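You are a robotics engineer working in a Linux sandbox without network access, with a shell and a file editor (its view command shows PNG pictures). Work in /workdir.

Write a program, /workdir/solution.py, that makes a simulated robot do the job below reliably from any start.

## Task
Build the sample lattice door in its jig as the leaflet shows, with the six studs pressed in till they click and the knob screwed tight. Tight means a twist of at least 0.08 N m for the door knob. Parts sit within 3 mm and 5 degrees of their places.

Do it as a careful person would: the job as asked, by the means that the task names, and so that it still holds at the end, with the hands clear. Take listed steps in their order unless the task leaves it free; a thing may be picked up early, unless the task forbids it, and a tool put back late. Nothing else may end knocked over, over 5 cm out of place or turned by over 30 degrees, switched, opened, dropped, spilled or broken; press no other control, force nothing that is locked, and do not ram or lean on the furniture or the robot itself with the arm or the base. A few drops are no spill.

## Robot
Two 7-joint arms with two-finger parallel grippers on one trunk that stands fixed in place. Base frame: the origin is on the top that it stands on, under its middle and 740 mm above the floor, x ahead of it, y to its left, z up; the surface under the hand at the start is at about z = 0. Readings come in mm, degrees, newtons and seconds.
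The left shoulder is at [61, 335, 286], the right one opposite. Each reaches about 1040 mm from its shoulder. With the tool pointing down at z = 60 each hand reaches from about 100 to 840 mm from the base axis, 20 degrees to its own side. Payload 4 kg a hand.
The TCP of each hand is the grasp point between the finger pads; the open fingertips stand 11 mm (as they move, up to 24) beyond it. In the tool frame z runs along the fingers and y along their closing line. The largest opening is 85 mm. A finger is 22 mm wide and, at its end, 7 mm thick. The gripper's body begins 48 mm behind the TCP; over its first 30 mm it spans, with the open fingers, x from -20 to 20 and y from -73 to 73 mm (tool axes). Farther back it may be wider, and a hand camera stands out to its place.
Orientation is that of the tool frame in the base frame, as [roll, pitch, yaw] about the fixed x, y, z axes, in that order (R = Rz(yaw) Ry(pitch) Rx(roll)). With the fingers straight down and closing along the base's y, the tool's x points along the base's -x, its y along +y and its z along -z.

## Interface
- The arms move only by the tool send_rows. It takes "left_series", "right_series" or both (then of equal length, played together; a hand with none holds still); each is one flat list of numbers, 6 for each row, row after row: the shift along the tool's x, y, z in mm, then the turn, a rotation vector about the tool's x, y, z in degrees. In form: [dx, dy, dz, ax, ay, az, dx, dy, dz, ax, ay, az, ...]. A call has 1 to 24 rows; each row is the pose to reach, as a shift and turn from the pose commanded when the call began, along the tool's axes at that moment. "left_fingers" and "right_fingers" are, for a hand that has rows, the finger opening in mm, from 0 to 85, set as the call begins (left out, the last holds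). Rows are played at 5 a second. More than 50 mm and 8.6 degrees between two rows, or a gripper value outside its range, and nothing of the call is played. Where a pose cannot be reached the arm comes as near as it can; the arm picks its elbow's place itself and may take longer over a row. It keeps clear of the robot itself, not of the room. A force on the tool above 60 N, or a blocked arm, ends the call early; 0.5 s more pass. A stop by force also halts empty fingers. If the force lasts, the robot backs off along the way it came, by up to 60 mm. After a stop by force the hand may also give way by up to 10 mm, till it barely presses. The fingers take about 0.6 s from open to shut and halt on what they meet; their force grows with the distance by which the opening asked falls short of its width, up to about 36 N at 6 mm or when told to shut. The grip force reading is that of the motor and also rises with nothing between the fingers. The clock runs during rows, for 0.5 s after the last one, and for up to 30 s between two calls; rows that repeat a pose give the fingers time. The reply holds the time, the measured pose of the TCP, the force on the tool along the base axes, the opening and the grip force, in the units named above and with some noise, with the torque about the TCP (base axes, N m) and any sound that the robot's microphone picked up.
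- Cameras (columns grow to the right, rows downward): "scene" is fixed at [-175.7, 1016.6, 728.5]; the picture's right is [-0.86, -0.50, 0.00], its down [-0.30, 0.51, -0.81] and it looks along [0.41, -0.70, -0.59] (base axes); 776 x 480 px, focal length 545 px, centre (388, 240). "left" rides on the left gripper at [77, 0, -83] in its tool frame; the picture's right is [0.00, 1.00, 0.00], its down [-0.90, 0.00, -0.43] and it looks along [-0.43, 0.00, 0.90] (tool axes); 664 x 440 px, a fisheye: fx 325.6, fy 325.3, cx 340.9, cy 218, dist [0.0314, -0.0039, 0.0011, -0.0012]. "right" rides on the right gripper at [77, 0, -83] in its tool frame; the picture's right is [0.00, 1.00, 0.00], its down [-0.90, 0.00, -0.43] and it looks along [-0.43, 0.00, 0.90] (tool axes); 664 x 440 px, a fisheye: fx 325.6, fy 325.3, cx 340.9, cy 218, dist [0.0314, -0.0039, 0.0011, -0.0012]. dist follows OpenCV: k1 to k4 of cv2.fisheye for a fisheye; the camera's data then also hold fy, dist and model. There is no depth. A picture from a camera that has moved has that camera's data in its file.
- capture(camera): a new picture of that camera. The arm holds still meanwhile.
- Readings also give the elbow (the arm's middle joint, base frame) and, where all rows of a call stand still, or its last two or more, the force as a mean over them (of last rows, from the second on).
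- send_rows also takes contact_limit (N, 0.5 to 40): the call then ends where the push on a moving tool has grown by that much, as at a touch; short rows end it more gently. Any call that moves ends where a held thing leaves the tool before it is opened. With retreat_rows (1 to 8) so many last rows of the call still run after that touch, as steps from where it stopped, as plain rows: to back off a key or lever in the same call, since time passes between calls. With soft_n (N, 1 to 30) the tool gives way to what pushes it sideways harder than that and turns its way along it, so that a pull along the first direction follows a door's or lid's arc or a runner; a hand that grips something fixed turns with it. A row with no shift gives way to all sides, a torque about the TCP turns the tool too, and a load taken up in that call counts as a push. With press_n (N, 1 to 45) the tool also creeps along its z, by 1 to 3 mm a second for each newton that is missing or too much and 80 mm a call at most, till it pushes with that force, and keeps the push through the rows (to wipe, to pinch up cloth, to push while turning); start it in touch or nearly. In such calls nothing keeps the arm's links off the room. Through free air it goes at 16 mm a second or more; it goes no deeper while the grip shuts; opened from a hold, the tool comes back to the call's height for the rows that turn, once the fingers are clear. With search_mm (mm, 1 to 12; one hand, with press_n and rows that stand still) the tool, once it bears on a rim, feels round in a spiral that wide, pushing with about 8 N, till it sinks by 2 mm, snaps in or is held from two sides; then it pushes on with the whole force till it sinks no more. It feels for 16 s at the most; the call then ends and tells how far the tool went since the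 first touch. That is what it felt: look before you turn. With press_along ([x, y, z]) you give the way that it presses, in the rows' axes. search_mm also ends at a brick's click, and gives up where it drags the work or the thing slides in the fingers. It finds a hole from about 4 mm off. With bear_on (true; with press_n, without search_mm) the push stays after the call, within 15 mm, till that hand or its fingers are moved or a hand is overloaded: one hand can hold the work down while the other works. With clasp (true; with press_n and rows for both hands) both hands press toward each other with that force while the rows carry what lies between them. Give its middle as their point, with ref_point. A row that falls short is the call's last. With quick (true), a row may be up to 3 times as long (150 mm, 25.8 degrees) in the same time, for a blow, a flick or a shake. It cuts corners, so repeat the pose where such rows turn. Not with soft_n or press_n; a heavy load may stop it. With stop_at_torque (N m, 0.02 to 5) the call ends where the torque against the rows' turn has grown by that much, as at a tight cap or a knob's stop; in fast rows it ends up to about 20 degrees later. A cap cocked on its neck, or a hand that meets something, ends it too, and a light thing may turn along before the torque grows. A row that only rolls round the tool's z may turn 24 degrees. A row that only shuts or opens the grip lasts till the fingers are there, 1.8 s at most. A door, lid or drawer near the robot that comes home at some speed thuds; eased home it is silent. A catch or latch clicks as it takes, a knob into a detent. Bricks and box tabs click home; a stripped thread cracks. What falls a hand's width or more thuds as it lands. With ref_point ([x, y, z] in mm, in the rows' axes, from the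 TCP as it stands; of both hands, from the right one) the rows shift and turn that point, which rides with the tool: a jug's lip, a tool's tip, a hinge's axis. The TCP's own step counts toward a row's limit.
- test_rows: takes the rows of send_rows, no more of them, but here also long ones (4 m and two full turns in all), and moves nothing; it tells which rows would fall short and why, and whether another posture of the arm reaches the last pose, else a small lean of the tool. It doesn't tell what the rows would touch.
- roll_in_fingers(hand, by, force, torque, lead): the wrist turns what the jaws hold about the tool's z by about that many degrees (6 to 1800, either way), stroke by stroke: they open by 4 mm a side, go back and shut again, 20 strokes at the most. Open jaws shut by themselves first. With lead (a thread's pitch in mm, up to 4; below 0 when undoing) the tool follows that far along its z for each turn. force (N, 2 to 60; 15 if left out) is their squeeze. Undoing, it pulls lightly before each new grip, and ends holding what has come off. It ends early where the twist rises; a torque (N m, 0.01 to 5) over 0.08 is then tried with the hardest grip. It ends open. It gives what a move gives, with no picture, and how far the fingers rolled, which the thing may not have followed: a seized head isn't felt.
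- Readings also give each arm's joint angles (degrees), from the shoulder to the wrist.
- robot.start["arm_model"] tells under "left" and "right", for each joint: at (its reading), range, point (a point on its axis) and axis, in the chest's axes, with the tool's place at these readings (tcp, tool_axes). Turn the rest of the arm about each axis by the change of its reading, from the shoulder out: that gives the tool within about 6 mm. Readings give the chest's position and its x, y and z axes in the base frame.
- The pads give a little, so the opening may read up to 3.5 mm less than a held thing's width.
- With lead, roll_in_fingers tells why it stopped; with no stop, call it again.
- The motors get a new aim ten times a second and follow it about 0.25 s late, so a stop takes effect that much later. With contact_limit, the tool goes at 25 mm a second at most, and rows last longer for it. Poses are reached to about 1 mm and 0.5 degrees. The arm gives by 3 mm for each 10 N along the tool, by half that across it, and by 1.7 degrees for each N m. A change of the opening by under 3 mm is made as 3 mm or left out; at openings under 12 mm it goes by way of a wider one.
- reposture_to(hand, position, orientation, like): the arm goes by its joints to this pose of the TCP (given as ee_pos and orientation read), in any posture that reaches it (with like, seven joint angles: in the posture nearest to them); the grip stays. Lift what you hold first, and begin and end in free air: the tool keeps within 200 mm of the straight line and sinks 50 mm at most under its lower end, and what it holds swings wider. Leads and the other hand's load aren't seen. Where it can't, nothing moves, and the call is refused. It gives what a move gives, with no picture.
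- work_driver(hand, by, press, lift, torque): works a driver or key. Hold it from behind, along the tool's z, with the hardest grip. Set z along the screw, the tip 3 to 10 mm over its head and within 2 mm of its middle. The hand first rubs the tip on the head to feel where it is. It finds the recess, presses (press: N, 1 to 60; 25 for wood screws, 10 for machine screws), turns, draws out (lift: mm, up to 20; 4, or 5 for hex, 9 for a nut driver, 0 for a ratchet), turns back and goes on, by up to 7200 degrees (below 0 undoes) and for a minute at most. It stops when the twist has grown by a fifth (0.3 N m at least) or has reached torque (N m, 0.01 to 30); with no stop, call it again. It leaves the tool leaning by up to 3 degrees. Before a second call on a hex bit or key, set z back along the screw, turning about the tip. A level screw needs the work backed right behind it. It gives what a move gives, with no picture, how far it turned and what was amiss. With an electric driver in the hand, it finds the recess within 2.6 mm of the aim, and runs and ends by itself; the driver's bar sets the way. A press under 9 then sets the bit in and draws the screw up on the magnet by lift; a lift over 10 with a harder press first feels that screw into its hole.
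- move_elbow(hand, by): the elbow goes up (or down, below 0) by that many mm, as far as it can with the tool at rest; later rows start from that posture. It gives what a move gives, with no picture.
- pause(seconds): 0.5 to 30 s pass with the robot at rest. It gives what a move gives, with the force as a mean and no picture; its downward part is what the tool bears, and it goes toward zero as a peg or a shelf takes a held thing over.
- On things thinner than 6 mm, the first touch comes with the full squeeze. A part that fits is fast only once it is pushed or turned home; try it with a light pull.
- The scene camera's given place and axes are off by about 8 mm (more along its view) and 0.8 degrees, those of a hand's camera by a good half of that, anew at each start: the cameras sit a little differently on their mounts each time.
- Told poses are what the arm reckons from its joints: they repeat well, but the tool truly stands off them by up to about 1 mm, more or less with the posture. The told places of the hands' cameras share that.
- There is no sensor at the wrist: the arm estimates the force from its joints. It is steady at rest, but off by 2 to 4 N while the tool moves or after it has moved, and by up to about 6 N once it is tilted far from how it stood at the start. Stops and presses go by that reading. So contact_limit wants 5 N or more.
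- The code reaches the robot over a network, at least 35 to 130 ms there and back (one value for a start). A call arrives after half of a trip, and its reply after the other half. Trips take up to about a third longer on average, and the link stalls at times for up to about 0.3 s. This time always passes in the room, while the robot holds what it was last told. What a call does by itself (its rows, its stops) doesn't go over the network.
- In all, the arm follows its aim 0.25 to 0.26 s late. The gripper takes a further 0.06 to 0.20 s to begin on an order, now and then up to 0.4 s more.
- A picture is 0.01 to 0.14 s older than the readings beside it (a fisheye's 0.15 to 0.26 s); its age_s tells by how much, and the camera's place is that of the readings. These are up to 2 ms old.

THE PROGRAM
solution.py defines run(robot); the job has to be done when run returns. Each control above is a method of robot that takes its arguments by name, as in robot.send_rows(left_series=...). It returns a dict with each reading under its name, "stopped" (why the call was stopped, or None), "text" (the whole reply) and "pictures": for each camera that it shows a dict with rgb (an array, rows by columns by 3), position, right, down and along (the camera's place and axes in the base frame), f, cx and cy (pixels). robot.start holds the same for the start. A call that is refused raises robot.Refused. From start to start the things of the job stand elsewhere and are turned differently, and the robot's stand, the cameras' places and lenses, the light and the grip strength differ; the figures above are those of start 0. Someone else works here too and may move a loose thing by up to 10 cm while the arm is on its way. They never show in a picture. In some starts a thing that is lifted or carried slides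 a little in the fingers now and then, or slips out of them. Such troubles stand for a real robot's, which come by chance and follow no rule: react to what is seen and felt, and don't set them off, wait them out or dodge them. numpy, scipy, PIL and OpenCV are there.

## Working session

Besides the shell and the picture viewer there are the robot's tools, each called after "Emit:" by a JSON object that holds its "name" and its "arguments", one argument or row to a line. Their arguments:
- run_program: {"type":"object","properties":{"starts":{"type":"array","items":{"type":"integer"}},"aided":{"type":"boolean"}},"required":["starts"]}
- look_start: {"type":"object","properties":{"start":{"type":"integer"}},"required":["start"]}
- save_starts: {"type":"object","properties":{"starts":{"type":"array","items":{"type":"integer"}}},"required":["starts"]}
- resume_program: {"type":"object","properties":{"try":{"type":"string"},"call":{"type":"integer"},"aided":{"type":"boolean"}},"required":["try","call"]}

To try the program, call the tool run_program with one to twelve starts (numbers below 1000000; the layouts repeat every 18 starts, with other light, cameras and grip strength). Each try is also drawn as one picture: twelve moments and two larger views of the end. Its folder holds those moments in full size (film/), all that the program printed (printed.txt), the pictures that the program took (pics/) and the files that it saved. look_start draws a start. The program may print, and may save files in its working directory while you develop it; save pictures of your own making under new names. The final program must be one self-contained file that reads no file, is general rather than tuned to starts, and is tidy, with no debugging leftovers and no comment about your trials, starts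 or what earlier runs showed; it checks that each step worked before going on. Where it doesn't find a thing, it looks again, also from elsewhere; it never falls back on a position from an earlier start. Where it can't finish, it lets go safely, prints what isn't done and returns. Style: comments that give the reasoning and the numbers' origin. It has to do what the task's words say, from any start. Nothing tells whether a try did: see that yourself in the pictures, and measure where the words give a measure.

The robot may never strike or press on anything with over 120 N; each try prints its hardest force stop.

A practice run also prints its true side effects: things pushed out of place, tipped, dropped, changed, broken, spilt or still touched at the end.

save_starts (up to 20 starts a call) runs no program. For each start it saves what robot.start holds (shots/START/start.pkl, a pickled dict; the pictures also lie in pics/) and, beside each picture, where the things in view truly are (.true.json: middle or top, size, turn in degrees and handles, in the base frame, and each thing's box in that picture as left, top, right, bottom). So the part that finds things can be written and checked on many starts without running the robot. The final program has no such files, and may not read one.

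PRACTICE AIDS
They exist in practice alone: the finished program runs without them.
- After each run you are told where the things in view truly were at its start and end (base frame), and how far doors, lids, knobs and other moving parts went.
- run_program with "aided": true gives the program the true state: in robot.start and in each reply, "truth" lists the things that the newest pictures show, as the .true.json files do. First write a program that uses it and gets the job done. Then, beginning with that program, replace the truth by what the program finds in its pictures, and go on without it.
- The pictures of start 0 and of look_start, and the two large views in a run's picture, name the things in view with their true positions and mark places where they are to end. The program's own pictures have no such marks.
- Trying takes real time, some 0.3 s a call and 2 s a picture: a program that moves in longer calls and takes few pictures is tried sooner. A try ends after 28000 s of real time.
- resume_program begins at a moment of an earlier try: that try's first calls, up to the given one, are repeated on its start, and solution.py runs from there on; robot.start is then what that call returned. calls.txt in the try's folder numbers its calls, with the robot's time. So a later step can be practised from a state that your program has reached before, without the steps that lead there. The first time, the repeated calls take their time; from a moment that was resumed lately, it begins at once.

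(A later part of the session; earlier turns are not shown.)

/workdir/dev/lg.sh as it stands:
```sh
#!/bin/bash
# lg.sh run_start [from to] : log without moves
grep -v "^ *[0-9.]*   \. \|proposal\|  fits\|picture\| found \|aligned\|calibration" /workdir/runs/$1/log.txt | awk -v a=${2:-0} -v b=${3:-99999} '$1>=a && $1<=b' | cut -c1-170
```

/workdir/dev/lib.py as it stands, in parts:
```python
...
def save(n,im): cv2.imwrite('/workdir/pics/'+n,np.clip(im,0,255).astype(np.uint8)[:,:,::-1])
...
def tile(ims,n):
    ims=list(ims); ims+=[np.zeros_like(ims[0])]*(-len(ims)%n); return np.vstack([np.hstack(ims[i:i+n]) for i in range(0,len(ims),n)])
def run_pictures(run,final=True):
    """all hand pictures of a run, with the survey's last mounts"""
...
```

```bash
cd /workdir && for s in 0 5 9 13 16; do awk -v s=$s '/DROPPED/{print s, $0; p=1; next} p&&/found|PLAN|misfit/{print "    ",$0; if(/PLAN/)p=0}' runs/018_start$s/log.txt | cut -c1-120; done; cat src/d_finding.py
```

```text
0  970.3 DROPPED head rail [342.8 307.3  54.8]
      986.9 found head rail [320.  339.7   0.1] -0.4 0.7 0
      986.9 PLAN head rail left seat [320.  339.7   0.1] [ 4.2 -0.  37.9] 5.0
0 2422.5 DROPPED short bar [162.8  59.3  54. ]
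     2429.2 found short bar [162.   58.4   0.1] 90.5 0.58 0
     2429.2 PLAN short bar right seat [162.   58.4   0.1] [ 4.3 -0.  29. ] 5.0
0 2450.9 DROPPED short bar [178.8 -47.   54.7]
     2458.3 found short bar [176.9 -12.5   0.1] 90.9 0.46 0
     2458.3 PLAN short bar right seat [176.9 -12.5   0.1] [ 4.3 -0.  29. ] 5.0
5  671.4 DROPPED stud [227.6 918.2  55.5]
      677.7 found stud [259.7 952.2   0.1] -132.6 0.63 0
      677.7 PLAN stud left seat [259.7 952.2   0.1] [13.1  0.  28.5] 18.0
5  960.7 DROPPED panel [413.6 337.2  55.3]
      984.7 found panel [402.5 292.1   0.3] 166.2 0.54 0
      984.7 PLAN panel left seat [402.5 292.1   0.3] [ 0.   0.  34.2] 0.0
5 1007.6 DROPPED panel [403.4 293.3  55.2]
     1022.3 found panel [402.6 295.5   0.2] 72.8 0.59 0
     1022.3 PLAN panel left seat [402.6 295.5   0.2] [ 4.2  0.  35.8] 5.0
5 1194.5 DROPPED short bar [ 81.1 594.8  55.1]
     1200.1 found short bar [ 33.9 589.5   0.4] 49.4 0.51 -90
9  315.2 DROPPED head rail [305.8 289.   55. ]
      321.5 found head rail [290.6 330.7  19.7] 3.2 0.61 0
      321.5 PLAN head rail left seat [290.6 330.7  19.7] [ 8.3 -0.  38.7] 10.0
9 1884.8 DROPPED short bar [434.1 168.4  52.1]
     1937.2 found short bar [417.7 171.3   0.2] -91.2 0.63 90
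13  359.5 DROPPED lock stile [373.1 156.6  55.9]
      461.3 found hinge stile [463.  139.2   0.9] -90.3 0.42 180
16  387.5 DROPPED head rail [306.9 259.5  51.7]
      393.6 found head rail [307.2 256.6   0.3] 1.8 0.7 0
      393.6 PLAN head rail right seat [307.2 256.6   0.3] [-0.  -0.  36.4] 0.0
16  600.1 DROPPED stud [484.7 259.7  15.8]
      606.7 found stud [491.3 243.1   0.1] -110.5 0.63 0
      606.7 PLAN stud left seat [491.3 243.1   0.1] [13.1  0.  28.5] 18.0


# ---------------------------------------------------------------------------
# Finding things on the bench
# ---------------------------------------------------------------------------

class Family:
    """Kinds of things with one outline (length, width) and one range of yellowness against the bench.

    turns: the ways round that this outline leaves open.  leeway: how far off the outline may place the thing.
    rolls: the faces that it may lie on after a fall.
    """

    def __init__(self, kinds, outline, yellow, turns=(0,), leeway=(6, 6, 0, 0, 0, 3), rolls=(0, 90, -90, 180)):
        self.kinds, self.outline, self.yellow = kinds, outline, yellow
        self.turns, self.leeway, self.rolls = turns, leeway, rolls


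LIGHT, DARK, BRASS, ANY = (0.07, 0.6), (-0.2, 0.2), (0.17, 3), (-3, 3)
JIG_FAMILY = Family(("jig",), (380, 200), ANY)
# Large before small: a short part's outline also fits into a long one's.
FAMILIES = (
    Family(("hinge stile", "lock stile"), (340, 28), LIGHT, (0, 180)),
    Family(("rack",), (222, 32), LIGHT),
    Family(("kick rail", "lock rail", "head rail"), (170, 28), LIGHT, (0, 180)),
    Family(("panel",), (82, 48), DARK, leeway=(6, 6, 0, 0, 0, 5), rolls=(0,)),
    Family(("muntin",), (95, 16), LIGHT, leeway=(6, 5, 0, 0, 0, 4), rolls=(0, 90)),
    Family(("long bar",), (186, 10), DARK, leeway=(7, 4, 0, 0, 0, 2)),
    Family(("short bar",), (127, 10), DARK, leeway=(7, 4, 0, 0, 0, 3)),
    Family(("stud",), (28, 10), BRASS, (0, 180), (7, 4, 0, 0, 0, 24), (0,)),
    Family(("knob",), (20, 20), BRASS, leeway=(10, 10, 0, 0, 0, 0), rolls=(0, 90)),
)
FAMILY_OF = {kind: family for family in FAMILIES for kind in family.kinds}
ON_BENCH = (5, 5, 0.3, 0.2, 0.1, 10)  # the spread of a thing that lies flat
PROPPED = (5, 5, 2, 4, 1.5, 10)  # and of one that lies on other things
LEAFLET_ON_STAND = at(z=6) @ rx(-30)
COLUMNS = np.array([(60, 330), (60, -330), (0, 0)])  # the arms' feet and the mast hide what lies behind them


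def sharpness(picture, points):
    """How good a look the camera has at these points: near and steep is best."""
    sight = picture.eye - points
    quality = np.maximum(sight[..., 2], 0) / length(sight) ** 2 * 300
    for column in COLUMNS:
        to_column, way = column - points[..., :2], sight[..., :2]
        along = np.clip((to_column * way).sum(-1) / (length(way) ** 2 + 1e-6), 0, 1)
        quality = quality * (length(to_column - along[..., None] * way) > 47)
    return quality


def best_pictures(pictures, thing, count=3):
    def worth(picture):
        points = np.vstack([thing.corners, thing.place])
        return (picture.shows(picture.project(points)) * sharpness(picture, points) ** 0.5).mean()
    return sorted(pictures, key=worth, reverse=True)[:count]


class TopView:
    """The pictures merged into one view from above, on a square round the given pose."""

    HEIGHT = 6.0  # every part has wood or brass at about this height

    def __init__(self, pictures, middle, half, cell):
        self.middle, self.cell = middle, cell
        ticks = np.arange(-half, half + cell / 2, cell)
        x, y = np.meshgrid(ticks, ticks)
        self.points = apply(middle, np.dstack([x, y, np.full_like(x, self.HEIGHT)]))
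        sums, self.seen = np.zeros(x.shape + (4,), np.float32), np.zeros(x.shape)
        for picture in pictures:
            pixels = picture.project(self.points)
            colours = picture.sample(picture.colours, pixels)
            quality = picture.shows(pixels) * sharpness(picture, self.points)
            self.seen = np.maximum(self.seen, quality)
            # Bare bench is proof of an empty place, while anything else may only stand in the line of sight.
            weight = quality ** 4 * (4 - 3 * colours[..., 0])
            sums += weight[..., None] * np.dstack([colours, np.ones_like(weight)])
        self.covered, self.red, self.yellow = np.moveaxis(sums[..., :3] / (sums[..., 3:] + 1e-9), -1, 0)
        self.covered[self.seen < 0.2] = 0.5

    def under(self, pose, outline):
        mask = np.zeros(self.seen.shape, np.uint8)
        corners = np.array([(-1, -1, 0), (1, -1, 0), (1, 1, 0), (-1, 1, 0)]) * (*outline, 0) / 2
        cells = apply(inverse(self.middle) @ pose, corners)[:, :2] / self.cell + len(mask) // 2
        return cv2.fillConvexPoly(mask, np.round(cells).astype(np.int32), 1) > 0

    def erase(self, thing):
        self.covered[self.under(thing.pose, 2 * np.abs(thing.shape.boxes[:, :2]).max((0, 2)) + 3)] = 0.15

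    def proposals(self, family, count, allowed):
        """(score, pose) where the family's outline is filled and has bare bench round it, best first."""
        # A part may reach over onto the grey table, which is not green either, but less red than any wood.
        image = (self.covered * np.clip(0.4 + 2.5 * (self.red + self.yellow / 2), 0.5, 1)).astype(np.float32)
        image = self.covered.astype(np.float32) if family.yellow == ANY else image
        size, centre = len(image), len(image) // 2
        long, wide = (2 * round(side / self.cell / 2 - 0.5) + 1 for side in family.outline)
        rim = max(2, round(6 / self.cell))
        found = []
        for angle in np.arange(0, 180, np.clip(500 / family.outline[0], 2.5, 15)):
            turned = cv2.warpAffine(image, cv2.getRotationMatrix2D((centre, centre), angle, 1), (size, size))
            score = cv2.blur(turned, (long, wide))
            for axis, (side, strip) in enumerate(((wide, (long, rim)), (long, (rim, wide)))):
                beside, away = cv2.blur(turned, strip), side // 2 + rim
                score -= (np.roll(beside, away, axis) + np.roll(beside, -away, axis)) / 4
            peaks = (score > 0.4) & (score >= cv2.dilate(score, np.ones((7, 7), np.uint8)))
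            found += [(score[i, j], self.middle @ rz(angle) @ at((j - centre) * self.cell, (i - centre) * self.cell))
                      for i, j in np.argwhere(peaks)]
        poses, tried = [], []
        for score, pose in sorted(found, key=lambda entry: -entry[0])[:3000]:
            if len(poses) == count:
                break
            if not allowed(pose) or any((np.abs(apply(back, pose[:3, 3])[:2]) < np.add(family.outline, 8) / 2).all()
                                        for back in tried):
                continue
            tried.append(inverse(pose))
            inside = self.under(pose, np.subtract(family.outline, 3))
            if family.yellow[0] < self.yellow[inside].mean() < family.yellow[1] and self.red[inside].mean() > 0.1:
                poses.append((score, pose))
                trace("   proposal", family.kinds[0], round(score, 2), pose[:2, 3], self.yellow[inside].mean())  # DBG
        return poses

    def leaflet_foot(self):
        """Roughly the middle of the leaflet's lower edge, which stands some 210 mm behind the jig's middle."""
        along = np.linspace(-200, 200, 41)
        inside = grid_of(along, (5, 12), (0,))
        outside = np.vstack([grid_of(along, (-6,), (0,)), grid_of((-218, 218), np.linspace(0, 20, 8), (0,))])

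        def contrast(pose):
            cells = (apply(pose, points)[:, :2] / self.cell + len(self.seen) // 2 for points in (inside, outside))
            within, without = (self.covered[tuple(cell.astype(int).T[::-1])].mean() for cell in cells)
            return within - without

        places = grid_of(np.arange(-140, 141, 10), np.arange(160, 270, 5), np.arange(-12, 12.1, 1.5))
        return self.middle @ max((flat(*place) for place in places), key=contrast)


def fit_leaflet(pictures, foot):
    leaflet = Thing("leaflet", foot @ LEAFLET_ON_STAND, (15, 4, 3, 0.2, 0.6, 1))
    search(pictures, leaflet, (), (24, 4, 0, 0, 0, 0))
    refine(pictures, [leaflet], [leaflet], (), (6, 4, 3, 2))
    return leaflet.pose


def settled(thing, ground):
    """The pose in which a level thing would come to rest on this ground: with its weight as low as it can be."""
    boxes, (low, high) = thing.shape.boxes, bounds(thing.shape)
    middle = np.average(boxes.mean(2), 0, np.diff(boxes)[..., 0].prod(1)) * (1, 0, 0)
    # 3 mm in from its edges, so that a thing which only touches another is not taken to lie on it.
    sole = grid_of(np.linspace(low[0] + 3, high[0] - 3, 25), np.linspace(low[1] + 3, high[1] - 3, 3), (0,))
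    within = ((sole[:, None, :2] >= boxes[:, :2, 0]) & (sole[:, None, :2] <= boxes[:, :2, 1])).all(2)
    heights = ground.tops(apply(thing.pose, sole)) - np.where(within, boxes[:, 2, 0], np.inf).min(1)
    slopes = grid_of(np.linspace(-0.4, 0.4, 161), np.linspace(-0.4, 0.4, 9))
    middles = (heights - slopes @ (sole - middle)[:, :2].T).max(1)
    best = np.argmin(middles + length(slopes))
    pitch, roll = np.degrees(np.arctan(slopes[best]))
    return thing.pose @ at(*middle + (0, 0, middles[best])) @ ry(-pitch) @ rx(roll) @ at(*-middle)


def fitted(views, thing, others, leeway):
    """The level thing fitted to the views: flat on the bench, or propped up by others if that agrees better."""
    search(views, thing, others, leeway)
    refine(views, [thing], [thing], others, (3, 2, 2))
    ground = solids_of(others)
    if settled(thing, ground)[2, 3] < 1:
        return thing
    propped = Thing(thing.kind, settled(thing.moved(thing.expected), ground), PROPPED, thing.roll)
    search(views, propped, others, leeway)
    propped.expect(settled(propped.moved(flat(*propped.place[:2], yaw_of(propped.pose))), ground), PROPPED)
    search(views, propped, others, (3, 2, 5, 6, 3, 1))
    refine(views, [propped], [propped], others, (3, 2, 2))
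    return max(thing, propped, key=lambda fit: agreement(views, fit, others)[1])


def identify(pictures, family, pose, others, kinds=None, rolls=(0,)):
    """Fit each kind of the family near the pose, in each way that it may lie.

    Gives the best fit, its agreement, and its lead in evidence over any other kind or way round.
    """
    level, kinds, fits = flat(*pose[:2, 3], yaw_of(pose)), kinds or family.kinds, []
    views = best_pictures(pictures, Thing(kinds[0], level))
    for roll in rolls:
        guess = Thing(kinds[0], level, ON_BENCH, roll)
        if isinstance(guess.shape, Turned):
            turns, leeway = (range(0, 360, 45), (8, 8, 0, 0, 0, 22)) if roll else (family.turns, family.leeway)
            fits += [fitted(views, guess.moved(level @ rz(turn)), others, leeway) for turn in turns]
            continue
        # Wooden parts of a family differ by a few pockets only.  At one and the same pose all else cancels out.
        guess = fitted(views, guess, others, family.leeway)
        for _ in range(2):
            variants = [Thing(kind, guess.pose @ rz(turn), guess.spread, roll) for kind in kinds for turn in family.turns]
            if len(variants) > 1:
                guess = max(variants, key=lambda fit: agreement(views, fit, others)[1])
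                guess = guess.moved(guess.pose)
                refine(views, [guess], [guess], others, (3, 2))
        fits += variants
    # Where the evidence is even, a thing is more likely upright.
    ratings = sorted(((agreement(views, fit, others), fit) for fit in fits),
                     key=lambda rating: 3 * bool(rating[1].roll) - rating[0][1])
    trace("   fits", [(t.kind[:4], t.roll, round(e), round(float(q), 2)) for (q, e), t in ratings[:4]])  # DBG
    (quality, evidence), thing = ratings[0]
    return thing, quality, evidence - ratings[1][0][1] if len(ratings) > 1 else math.inf


def likely_places(picture, lost, others, radius, count):
    """Level poses within the radius at which the picture has the lost thing's edges, even on top of other things."""
    # The edges of the things that are known are no sign of this one.
    known = np.zeros(picture.usable.shape, np.uint8)
    for edges in edges_of([picture], others, others):
        for pixel, along in zip(edges.pixels, edges.along):
            cv2.line(known, *(np.round(pixel + side * 3 * along).astype(int).tolist() for side in (-1, 1)), 1, 3)
    rest = copy.copy(picture)
    rest.slopes = tuple(slopes * (1 - known[..., None]) for slopes in picture.slopes)
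    centre, (long, wide) = at(*lost.place[:2]), FAMILY_OF[lost.kind].outline
    view = TopView([picture], centre, radius + long, 2)
    tops, found = solids_of(others).tops(view.points), []
    for angle in np.arange(0, 360 if long < 30 else 180, np.clip(200 / long, 1.2, 15)):
        pose = centre @ rz(angle)
        shifts = apply(rz(angle), grid_of(*(np.arange(-radius, radius, max(1.6, side / 25)) for side in (long, wide)), (0,)))
        spine = shifts[:, None] + np.linspace(-0.4, 0.4, 7)[:, None] * long * pose[:3, 0]
        cells = tuple(np.clip(spine[..., k] / 2 + len(tops) / 2, 0, len(tops) - 1).astype(int) for k in (1, 0))
        shifts[:, 2] = (tops[cells][:, :4].max(1) + tops[cells][:, 3:].max(1)) / 2
        shifts = shifts[(view.covered[cells].mean(1) > 0.6) & (length(shifts[:, :2]) < radius)]
        edges = Edges(rest, lost.moved(pose), ())
        for samples, keep in ((14, 150), (90, 3)) if len(shifts) and edges.count else ():
            chosen = slice(None, None, 1 + edges.count // samples)
            scores = np.concatenate([edges.support(rest.project(edges.points[chosen] + part[:, None]), chosen).mean(1)
                                     for part in np.array_split(shifts, 1 + len(shifts) // 20000)])
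            best = np.argsort(-scores)[:keep]
            shifts = shifts[best]
            found += [(score, at(*shift) @ pose) for score, shift in zip(scores[best], shifts) if keep == 3]
    poses = []
    for _, pose in sorted(found, key=lambda entry: -entry[0]):
        steps = [np.abs(step_between(pose, other)) for other in poses]
        if len(poses) < count and not any(step[0] < 7 and step[1] < 4 and step[5] < 600 / long for step in steps):
            poses.append(pose)
    return poses
```

```bash
cd /workdir && grep -n "picture\|fits\|proposal" runs/018_start13/log.txt | awk '$2>355' | cut -c1-150 | head -40; bash dev/lg.sh 018_start13 0 350 | head -30; cat > dev/t44.py <<'EOF'
from lib import *
run=sys.argv[1]; P=run_pictures(run)
save('p.png',tile([P[int(n)-1]().rgb for n in sys.argv[2:]],2))
EOF
```

```text
239: 356.4   picture 29 left
248: 363.4   picture 30 left
251: 374.3   picture 31 left
252: 374.3    fits [('lock', 0, -56, 0.2), ('lock', 0, -111, 0.1)]
253: 374.3    fits [('lock', 0, -51, 0.2), ('lock', 0, -91, 0.15)]
254: 374.3    fits [('lock', 0, -33, 0.2), ('lock', 0, -38, 0.18)]
255: 374.3    fits [('lock', 0, -45, 0.17), ('lock', 0, -49, 0.18)]
256: 374.3    fits [('lock', 0, -51, 0.2), ('lock', 0, -91, 0.15)]
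257: 374.3    fits [('lock', 0, -55, 0.18), ('lock', 0, -89, 0.14)]
258: 374.3    fits [('lock', 0, -32, 0.21), ('lock', 0, -39, 0.18)]
259: 374.3    fits [('lock', 0, -62, 0.17), ('lock', 0, -107, 0.11)]
260: 374.3    fits [('lock', 180, 41, 0.35), ('lock', 180, 25, 0.3), ('lock', 0, -32, 0.21), ('lock', 0, -39, 0.19)]
261: 374.3    fits [('lock', -90, -22, 0.1), ('lock', 0, -30, 0.21), ('lock', 0, -39, 0.17), ('lock', 90, -51, 0.15)]
262: 374.3    fits [('lock', -90, -34, 0.1), ('lock', 180, -58, 0.09), ('lock', 180, -62, 0.17), ('lock', 90, -63, 0.16)]
265: 407.4   picture 32 left
268: 418.4   picture 33 left
269: 418.4    fits [('lock', 0, -37, 0.21), ('lock', 0, -50, 0.22)]
270: 418.4    fits [('lock', 0, -46, 0.18), ('lock', 0, -64, 0.18)]
271: 418.4    fits [('lock', 0, -35, 0.22), ('lock', 0, -53, 0.22)]
272: 418.4    fits [('lock', 0, -37, 0.21), ('lock', 0, -52, 0.22)]
273: 418.4    fits [('lock', 0, -48, 0.19), ('lock', 0, -63, 0.2)]
274: 418.4    fits [('lock', 0, -63, 0.31), ('lock', 0, -74, 0.28)]
275: 418.4    fits [('lock', 0, -35, 0.22), ('lock', 0, -53, 0.22)]
276: 418.4    fits [('lock', 0, -50, 0.34), ('lock', 0, -58, 0.32)]
277: 418.4    fits [('lock', 180, 43, 0.45), ('lock', 180, 34, 0.38), ('lock', 90, -8, 0.3), ('lock', 0, -35, 0.22)]
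278: 418.4    fits [('lock', 180, 43, 0.45), ('lock', 180, 34, 0.38), ('lock', 90, -8, 0.3), ('lock', 0, -35, 0.22)]
279: 418.4    fits [('lock', 180, 40, 0.43), ('lock', 180, 30, 0.36), ('lock', 90, -8, 0.3), ('lock', 0, -36, 0.2)]
282: 452.0   picture 34 left
283: 452.0    proposal hinge stile 0.6 [465. 152.] 0.32
284: 452.0    fits [('hing', 180, 37, 0.2), ('hing', 180, 12, 0.17), ('hing', 90, -7, 0.13), ('hing', -90, -19, 0.19)]
286: 461.3   picture 35 left
287: 461.3    proposal hinge stile 0.6 [465.5 135.8] 0.32
288: 461.3    fits [('hing', 180, 65, 0.42), ('hing', 180, 39, 0.35), ('hing', 90, 26, 0.37), ('hing', -90, 0, 0.31)]
  37.0 mounts [-0.2  0.4  0.  -0.1  0.2  0. ] [0. 0. 0. 0. 0. 0.] [324.6 220.5   0. ]
 112.7 mounts [-0.   0.1  0.  -0.1  0.2 -0.2] [-3.9 -0.2 -7.7  0.2  0.1  0.1] [325. 220.   0.]
 120.7 mounts [ 0.   0.  -0.2 -0.1  0.3 -0.1] [-4.7 -0.  -7.8  0.1  0.3  0.3] [325.  219.9   0.1]
 208.9 PLAN lock stile left seat [481.5  30.9   0.3] [29.2 -0.  33.9] 13.33
 234.5 inspected hinge stile [  1.3  -5.2  -0.5  -0.1   0.5 179.8] 0.21 3.6
 237.4 inspected hinge stile [  4.9  -5.4  -0.6  -0.1   0.5 179.9] 0.25 10.12
 246.6 inspected hinge stile [  0.6  -5.3  -0.5  -0.1   0.1 179.9] 0.23 17.43
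 257.4 inspected hinge stile [  0.6  -5.4  -0.5  -0.1   0.1 179.8] 0.21 16.07
 339.9 PLAN lock stile left seat [475.  119.8   0.3] [ 4.2 -0.  33.9] 5.0
 348.3 inspected lock stile [ 1.5  0.4 -0.5 -0.1  0.  -0.1] 0.7 15.32
```

```bash
cd /workdir/dev && awk '$1>=120 && $1<=340' ../runs/018_start13/log.txt | grep -v "   \. " | cut -c1-140 | grep -v fits | head -30; python3 t44.py 018_start13 18 19 30 32 && python3 -c "
import cv2; im=cv2.imread('/workdir/pics/p.png'); print(im.shape)"
```

```text
 120.7   picture 16 right
 120.7    proposal hinge stile 0.84 [478.4 530.3] 0.23
 120.7    proposal hinge stile 0.82 [481.4  30.3] 0.22
 120.7    proposal hinge stile 0.52 [333.7 456.4] 0.18
 120.7    proposal hinge stile 0.49 [338.4 518. ] 0.19
 120.7 found hinge stile [478.2 530.2  -0.4] 90.8 0.72 0
 120.7 found lock stile [480.5  31.8   1. ] -89.3 0.71 0
 120.7    proposal rack 0.98 [426.4 554.2] 0.18
 120.7    proposal rack 0.74 [332.4 522. ] 0.24
 120.7    proposal rack 0.67 [274.4 438.9] 0.2
 120.7 found rack [427.5 558.2   0.1] -89.9 0.7 0
 120.7    proposal kick rail 0.76 [291.6 445.5] 0.26
 120.7    proposal kick rail 0.74 [304.3 517.6] 0.28
 120.7    proposal kick rail 0.68 [354.2 654. ] 0.23
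 120.7    proposal kick rail 0.45 [ 83.9 486.2] 0.11
 120.7 found head rail [290.6 443.7   0.7] 16.5 0.72 0
 120.7 found lock rail [304.2 520.2   0.4] 0.0 0.72 0
 120.7 found kick rail [358.9 651.4  -0.4] 91.8 0.72 0
 120.7    proposal panel 0.97 [ 326.8 -270.8] 0.05
 120.7    proposal panel 0.95 [ 119.9 -235.9] 0.04
 120.7    proposal panel 0.48 [ -92.1 -195.6] -0.11
 120.7    proposal panel 0.47 [ 684.9 -408.4] -0.1
 120.7 found panel [ 326.8 -271.2    0.2] 87.0 0.72 0
 120.7 found panel [ 120.8 -236.1   -0.3] 23.2 0.69 0
 120.7    proposal muntin 0.85 [ 81.3 479.1] 0.26
 120.7    proposal muntin 0.62 [ 605.3 -119.1] 0.07
 120.7    proposal muntin 0.61 [260.2 -56.5] 0.08
 120.7 found muntin [ 82.  478.9  -0.3] 71.3 0.74 0
 120.7    proposal long bar 0.92 [ 588.3 -164.1] 0.08
 120.7    proposal long bar 0.9 [373.6 -87.9] 0.04
(880, 1328, 3)
```

View /workdir/pics/p.png

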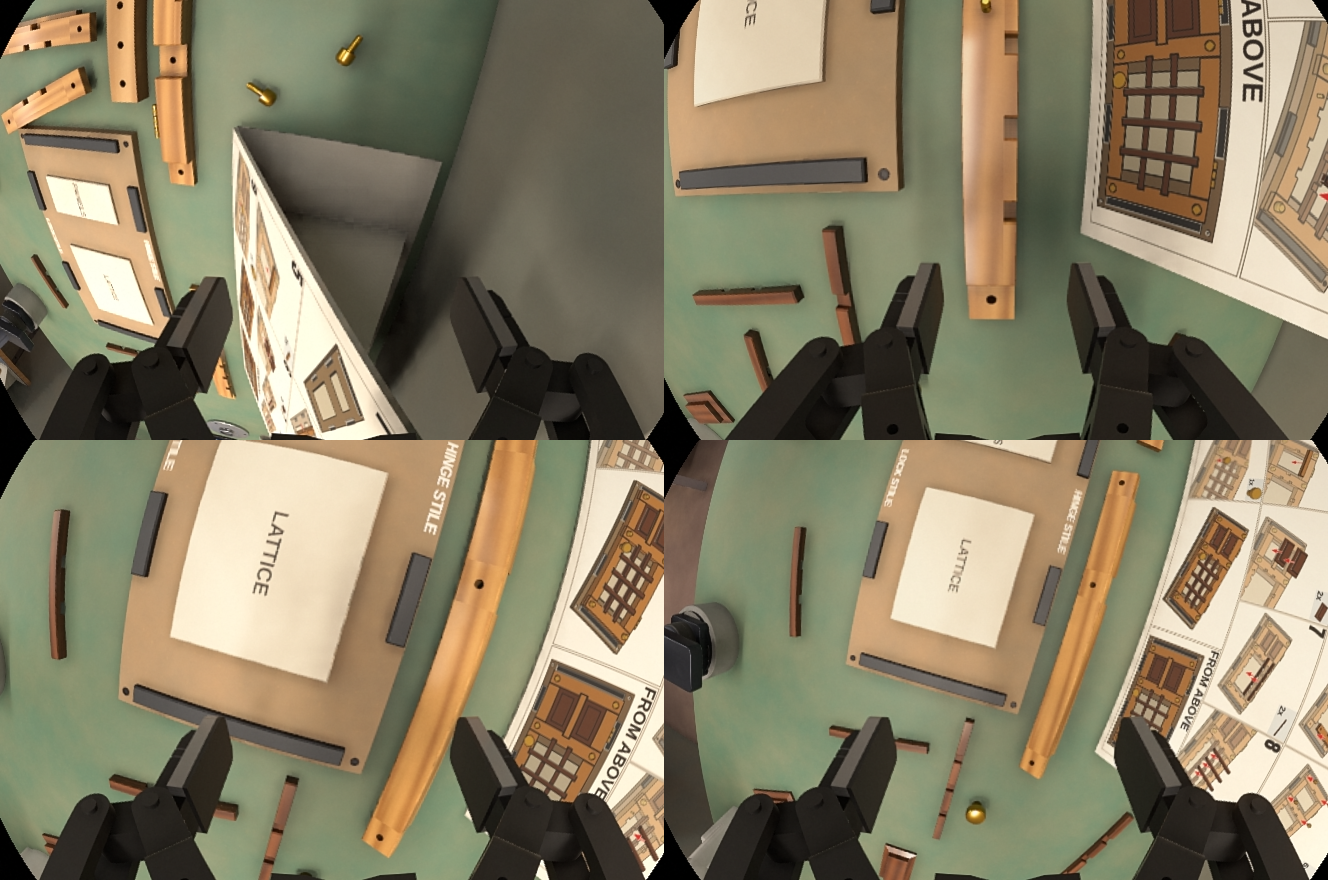

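```bash
cd /workdir && cat src/a_geometry.py src/e_solids.py; cat dev/fake.py dev/t11.py dev/dry.sh; grep -n "roll" src/*.py | grep -v "^src/h_\|^src/d_\|^src/b_" | cut -c1-150
```

```text
import collections
import contextlib
import copy
import functools
import itertools
import math

import cv2
import numpy as np
from scipy.spatial.transform import Rotation

HANDS = ("left", "right")


# ---------------------------------------------------------------------------
# Poses: 4x4 matrices, in mm and degrees
# ---------------------------------------------------------------------------

def at(x=0.0, y=0.0, z=0.0):
    pose = np.eye(4)
    pose[:3, 3] = x, y, z
    return pose


def about(axis, degrees):
    c, s = math.cos(math.radians(degrees)), math.sin(math.radians(degrees))
    i, j = (axis + 1) % 3, (axis + 2) % 3
    pose = np.eye(4)
    pose[i, i], pose[i, j], pose[j, i], pose[j, j] = c, -s, s, c
    return pose


def rx(degrees):
    return about(0, degrees)


def ry(degrees):
    return about(1, degrees)


def rz(degrees):
    return about(2, degrees)


def flat(x, y, yaw, z=0.0):
    return at(x, y, z) @ rz(yaw)


def raised(pose, height):
    return at(z=height) @ pose


def yaw_of(pose):
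    return math.degrees(math.atan2(pose[1, 0], pose[0, 0]))


def inverse(pose):
    back = np.eye(4)
    back[:3, :3] = pose[:3, :3].T
    back[:3, 3] = -pose[:3, :3].T @ pose[:3, 3]
    return back


def apply(pose, points):
    return np.asarray(points, float) @ pose[:3, :3].T + pose[:3, 3]


def step_between(start, end):
    """Shift and rotation vector from one pose to another, in the first one's axes."""
    change = inverse(start) @ end
    return np.r_[change[:3, 3], Rotation.from_matrix(change[:3, :3]).as_rotvec(degrees=True)]


def stepped(pose, step):
    change = at(*step[:3])
    change[:3, :3] = Rotation.from_rotvec(step[3:], degrees=True).as_matrix()
    return pose @ change


def length(vectors):
    return np.linalg.norm(vectors, axis=-1)


def unit(vectors):
    return vectors / np.maximum(length(vectors), 1e-9)[..., None]


def grid_of(*axes):
    """All combinations of the given values, one to a row."""
    return np.stack(np.meshgrid(*axes, indexing="ij"), -1).reshape(-1, len(axes)).astype(float)


DOWN = rx(180)  # fingers down, the camera's side of the hand toward +x



# ---------------------------------------------------------------------------
# Keeping clear of things
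# ---------------------------------------------------------------------------

class Solids:
    """Oriented boxes: their middles' poses and their half sizes."""

    def __init__(self, poses=(), halves=()):
        self.poses, self.halves = np.reshape(poses, (-1, 4, 4)), np.reshape(halves, (-1, 3))

    def __add__(self, other):
        return Solids(np.concatenate([self.poses, other.poses]), np.concatenate([self.halves, other.halves]))

    def along(self, poses):
        """A copy at each of the poses."""
        poses = np.reshape(poses, (-1, 1, 4, 4))
        return Solids(poses @ self.poses, np.tile(self.halves, (len(poses), 1)))

    def extents(self):
        return (np.abs(self.poses[:, :3, :3]) @ self.halves[..., None])[..., 0]

    def gaps(self, other, enough=6.0):
        """For each of the other's boxes its distance by separating axes; below 0 where they overlap."""
        middles, theirs = self.poses[:, :3, 3], other.poses[:, :3, 3]
        low, high = (middles - self.extents).min(0, initial=np.inf), (middles + self.extents).max(0, initial=-np.inf)
        near = np.flatnonzero(((theirs + other.extents + enough > low) & (theirs - other.extents - enough < high)).all(1))
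        i, j = np.nonzero((np.abs(middles[:, None] - theirs[near])
                           < self.extents[:, None] + other.extents[near] + enough).all(2))
        j = near[j]
        a, b = self.poses[i, :3, :3], other.poses[j, :3, :3]
        rows_a, rows_b = a.transpose(0, 2, 1), b.transpose(0, 2, 1)
        crossed = np.cross(rows_a[:, :, None], rows_b[:, None]).reshape(-1, 9, 3)
        axes = unit(np.concatenate([rows_a, rows_b, crossed], 1))
        along = (np.abs(axes @ (middles[i] - theirs[j])[..., None]) - np.abs(axes @ a) @ self.halves[i, :, None]
                 - np.abs(axes @ b) @ other.halves[j, :, None])[..., 0]
        gaps = np.full(len(theirs), float(enough))
        np.minimum.at(gaps, j, np.where(length(axes) > 0.5, along, -np.inf).max(1, initial=-np.inf))
        return gaps

    def gap(self, other, enough=6.0):
        return self.gaps(other, enough).min(initial=enough)

    def tops(self, points):
        """The height of the highest box over each of the points; 0 where there is only the bench."""
        tops = np.zeros(points.shape[:-1])
        for pose, half, extent in zip(self.poses, self.halves, self.extents):
            within = (np.abs((points[..., :2] - pose[:2, 3]) @ pose[:2, :3]) < half).all(-1)
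            tops[within] = np.maximum(tops[within], pose[2, 3] + extent[2])
        return tops


def solids(boxes, pose=at(), margin=0.0):
    boxes = np.sort(np.reshape(boxes, (-1, 3, 2)), axis=2)
    return Solids([pose @ at(*middle) for middle in boxes.mean(2)], np.diff(boxes)[..., 0] / 2 + margin)


def solids_of(things, margin=0.0):
    return sum((solids(thing.shape.boxes, thing.pose, margin) for thing in things), Solids())


def rod(start, end, radius):
    """An eight-sided prism round a cylinder, made of four boxes."""
    axis = unit(end - start)
    pose = at(*(start + end) / 2)
    pose[:3, 2], pose[:3, 0] = axis, unit(np.cross(axis, (0.6, 0.8, 0.01)))
    pose[:3, 1] = np.cross(axis, pose[:3, 0])
    return Solids([pose @ rz(45 * k) for k in range(4)], [(radius, 0.42 * radius, length(end - start) / 2)] * 4)


@functools.lru_cache(None)
def hand_solids(opening):
    """The hand in the tool frame: fingers, a block on its back, the camera, the camera's module, the wrist."""
    fingers = finger_boxes(opening)
    return (solids(fingers[[0, 1, 6, 7]]) + solids(fingers[[2, 3, 4, 8, 9, 10]], margin=2)
            + solids([(-56, 100, -18, 18, -120, -78), (0, 82, -46, 46, -160, -136)], margin=4)
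            + rod(np.array([0, 0, -70]), np.array([0, 0, -170]), 42)
            + rod(np.array([0, 0, -170]), np.array([0, 0, -350]), 52))


def fixtures(jig, leaflet):
    """What stands round the jig, as measured from it with the cameras, with some room to spare."""
    sheet = (0, 60, -8, 297)
    walls = [(-2000, 2000, 415, 900, 0, 2000), (1220, 1700, -2000, 2000, 0, 2000)]
    neighbours = [(556, 680, 60, 180, 0, 15), (608, 665, -28, 28, 0, 45), (582, 740, -100, -68, 0, 25),
                  (690, 1100, -170, 200, 0, 100), (-1100, -580, -100, 200, 0, 35), (-1100, -680, -100, 200, 0, 100)]
    their_leaflets = [(605, 1200, *sheet), (-1200, -595, *sheet)]
    return (solids([(-210, 210, *sheet)], leaflet, 6) + solids(walls, jig, 12) + solids(neighbours, jig, 6)
            + solids(their_leaflets, jig @ at(y=205) @ LEAFLET_ON_STAND, 10))


BENCH = solids([(-2000, 2000, -2000, 2000, -100, 0)])
# The camera mast between the arms: its foot with a bracket, and the pole that leans back from it.
MAST = solids([(-130, 46, -46, 46, 0, 70), (-130, 70, -30, 30, 70, 140), (-300, 25, -25, 25, 140, 1200)], margin=12)
# kinematic stand-in for the robot (no pictures, no contacts)
from lib import *
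class Fake:
    def __init__(s,start):
        s.start=pickle.load(open(f'/workdir/shots/{start}/start.pkl','rb')); s.now=dict(s.start); s.arms={h:Arm(s,h) for h in HANDS}; s.rows=0; s.calls=0; s.worst=99
    def put(s,h,T,q):
        s.now[h+'_ee_pos']=list(T[:3,3]); s.now[h+'_orientation']=list(Rotation.from_matrix(T[:3,:3]).as_euler('xyz',degrees=True)); s.now[h+'_joint angles']=list(q); s.arms[h].read(s.now)
    def send_rows(s,**k):
        h='left' if 'left_series' in k else 'right'; a=s.arms[h]; V=np.reshape(k[h+'_series'],(-1,6)); P=[stepped(a.pose,v) for v in V]
        for x,y in zip([a.pose]+P,P):
            d=step_between(x,y); assert length(d[:3])<50 and (length(d[3:])<8.6 or length(d[3:5])<.1),d
        lim=a.limits; a.limits=lim*0+(-999,999); Q=a.follow(a.joints,P); a.limits=lim; assert Q,'lost'
        s.worst=min(s.worst,min(np.minimum(q-lim[:,0],lim[:,1]-q).min() for q in Q))
        if h+'_fingers' in k: s.now[h+'_grip_width']=k[h+'_fingers']
        s.put(h,P[-1],Q[-1]); s.rows+=len(P); s.calls+=1; s.now['clock']+=len(P)*.2+.6; return dict(s.now)
    def reposture_to(s,hand,position,orientation,like):
        s.put(hand,s.arms[hand].chain(np.array(like))[0],np.array(like,float)); s.now['clock']+=3; s.calls+=1; s.reps=getattr(s,'reps',0)+1; return dict(s.now)
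# dry run of the planner on surveyed layouts
from fake import *
L=[]
sol.trace=lambda *a:L.append(' '.join(str(x) for x in a)); sol.trace_move=sol.dump=lambda *a:None
def go(S):
    st=pickle.load(open(f'../states/{S}.pk','rb')); r=Fake(S); j=Job(r); t=time.time(); out=[]
    j.jig=Thing('jig',st['jig']); j.furnish(st['leaflet']); j.loose=[Thing(k,T,ON_BENCH) for k,T in st['loose']]
    for a in j.arms: r.reposture_to(a.name,0,0,a.rest); a.read(r.now); a.aim=a.pose; a.parked=True
    Arm.picture=lambda s:None; j.surveyed=True; j.inspect=lambda *a:True; j.misfit=lambda *a:0; j.seek=j.align=j.check_door=lambda *a:None
    j.measure_held=lambda p:p.arm.pose@p.in_hand; j.lower=lambda p,aim,l:(p.arm.move(aim),0)[1]; sol.agreement=lambda *a:(1,1); sol.search=sol.refine=lambda *a:None
    sf=Arm.set_fingers
    def pick(p,old=j.pick):
        v=p.grasp.pose; out.append('%s%s:%s%d/%d'%(p.thing.kind[:2],'*' if p.goal[2,3]<5 else '',p.arm.name[0],v[0,3]+v[0,2]*24,round(math.degrees(math.acos(-v[2,2])))))
        r.next=p.grasp.width; old(p)
    def send(old=r.send_rows,**k):
        for h in HANDS:
            if k.get(h+'_fingers')==0: k[h+'_fingers']=getattr(r,'next',0)
        o=old(**k); o['text']='heard: snap'; return o
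    r.send_rows=send; j.pick=pick
    def up(*a,old=j.touch):
        arm,T=old(*a); out.append('P%s%d'%(arm.name[0],round(math.degrees(math.acos(min(1,-T[2,2])))))); return arm,T
    def rr(*a,old=j.reach_round):
        arm,T,f=old(*a); out.append('K%s%d%s'%(arm.name[0],round(math.degrees(math.acos(min(1,-T[2,2])))),'' if f else 'c')); return arm,T,f
    j.touch=up; j.reach_round=rr; r.roll_in_fingers=lambda **k:dict(r.now,text='stopped: rose to the torque')
    def persist(done,action,n):
        for i in range(n):
            if done(): return
            action()
    j.persist=persist
    def rec():
        raise Mishap(L[-1])
    j.recover=rec
    try: j.build()
    except Mishap as e:
        out.append('FAIL '+str(e)); pickle.dump({'loose':[(t.kind,t.pose) for t in j.loose],'fitted':[(t.kind,t.pose) for t in j.fitted],'now':r.now,'open':[[x.thing is None for x in st_] for st_ in j.steps],'parked':[a.parked for a in j.arms]},open(f'/tmp/fail{S}.pk','wb'))
    print(S,round(r.now['clock']),'s',round(time.time()-t),'cpu',getattr(r,'reps',0),'rep',' '.join(out),flush=True)
for S in map(int,sys.argv[1:]): go(S)
#!/bin/bash
# dry.sh starts... : two at a time, 150 s each at most
cd /workdir/dev; python3 -c "import lib"; printf '%s\n' "$@" | xargs -P2 -I{} sh -c 'timeout 280 python3 t11.py {} 2>&1 | tail -1 | grep . || echo {} TIMEOUT'
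src/c_sight.py:21:    def __init__(self, kind, pose, spread=(0,) * 6, roll=0):
src/c_sight.py:23:        self.kind, self.roll = kind, roll
src/c_sight.py:26:        return Thing(self.kind, pose, self.spread, self.roll)
src/c_sight.py:30:        return shape_of(self.kind, self.roll)
src/g_bench.py:217:        trace("found", thing.kind, thing.place, round(yaw_of(thing.pose), 1), round(quality, 2), thing.roll)  # DBG
src/g_bench.py:235:                rolls = family.rolls if self.lost and self.lost.kind in family.kinds else (0,)
src/g_bench.py:236:                fits = [(score, *identify(pictures, family, pose, self.things, rolls=rolls)[:2])
src/g_bench.py:274:        guesses = [lost] + [Thing("knob", lost.pose, roll=90)] * (lost.kind == "knob")
src/g_bench.py:278:        fits = [identify(pictures, family, fit.pose, others, [lost.kind], family.rolls)[:2] for fit in fits[:3]]
src/g_bench.py:284:        # The arm goes on for up to 60 mm before it stops, and round things roll on.
src/i_job.py:72:        return identify(pictures, FAMILY_OF[thing.kind], thing.pose, rest, kinds, [thing.roll])
src/i_job.py:87:            seen = Thing(thing.kind, pose, np.r_[np.where(across, 0.5, sliding), np.where(across, 3 - 2 * turned, 0.5)], thing.roll)
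src/i_job.py:131:            picture, seen = arm.picture(), Thing(thing.kind, arm.pose @ plan.in_hand, (3, 1, 1, 1, 2, 1), thing.roll)
src/i_job.py:322:                    if np.roll(clear, 2 - i)[:STROKE // 15 + 5].all():
src/i_job.py:342:            arm.read(self.robot.roll_in_fingers(hand=arm.name, by=float(angle), force=15.0, torque=TWIST, lead=1.0))
src/j_job.py:17:        hanging = at(z=STUD_HANGS) @ inverse(STUD_AXIS) if seat.kind == "stud" else inverse(KNOB_AXIS) if thing.roll else at()
src/j_job.py:21:        return self.options(thing, self.goals_for(seat, thing), grasps_for(thing.kind, thing.roll, True))
src/j_job.py:30:            if thing.roll and isinstance(thing.shape, Blocks):
src/j_job.py:31:                plan = self.plan_to_roll_over(thing)
```

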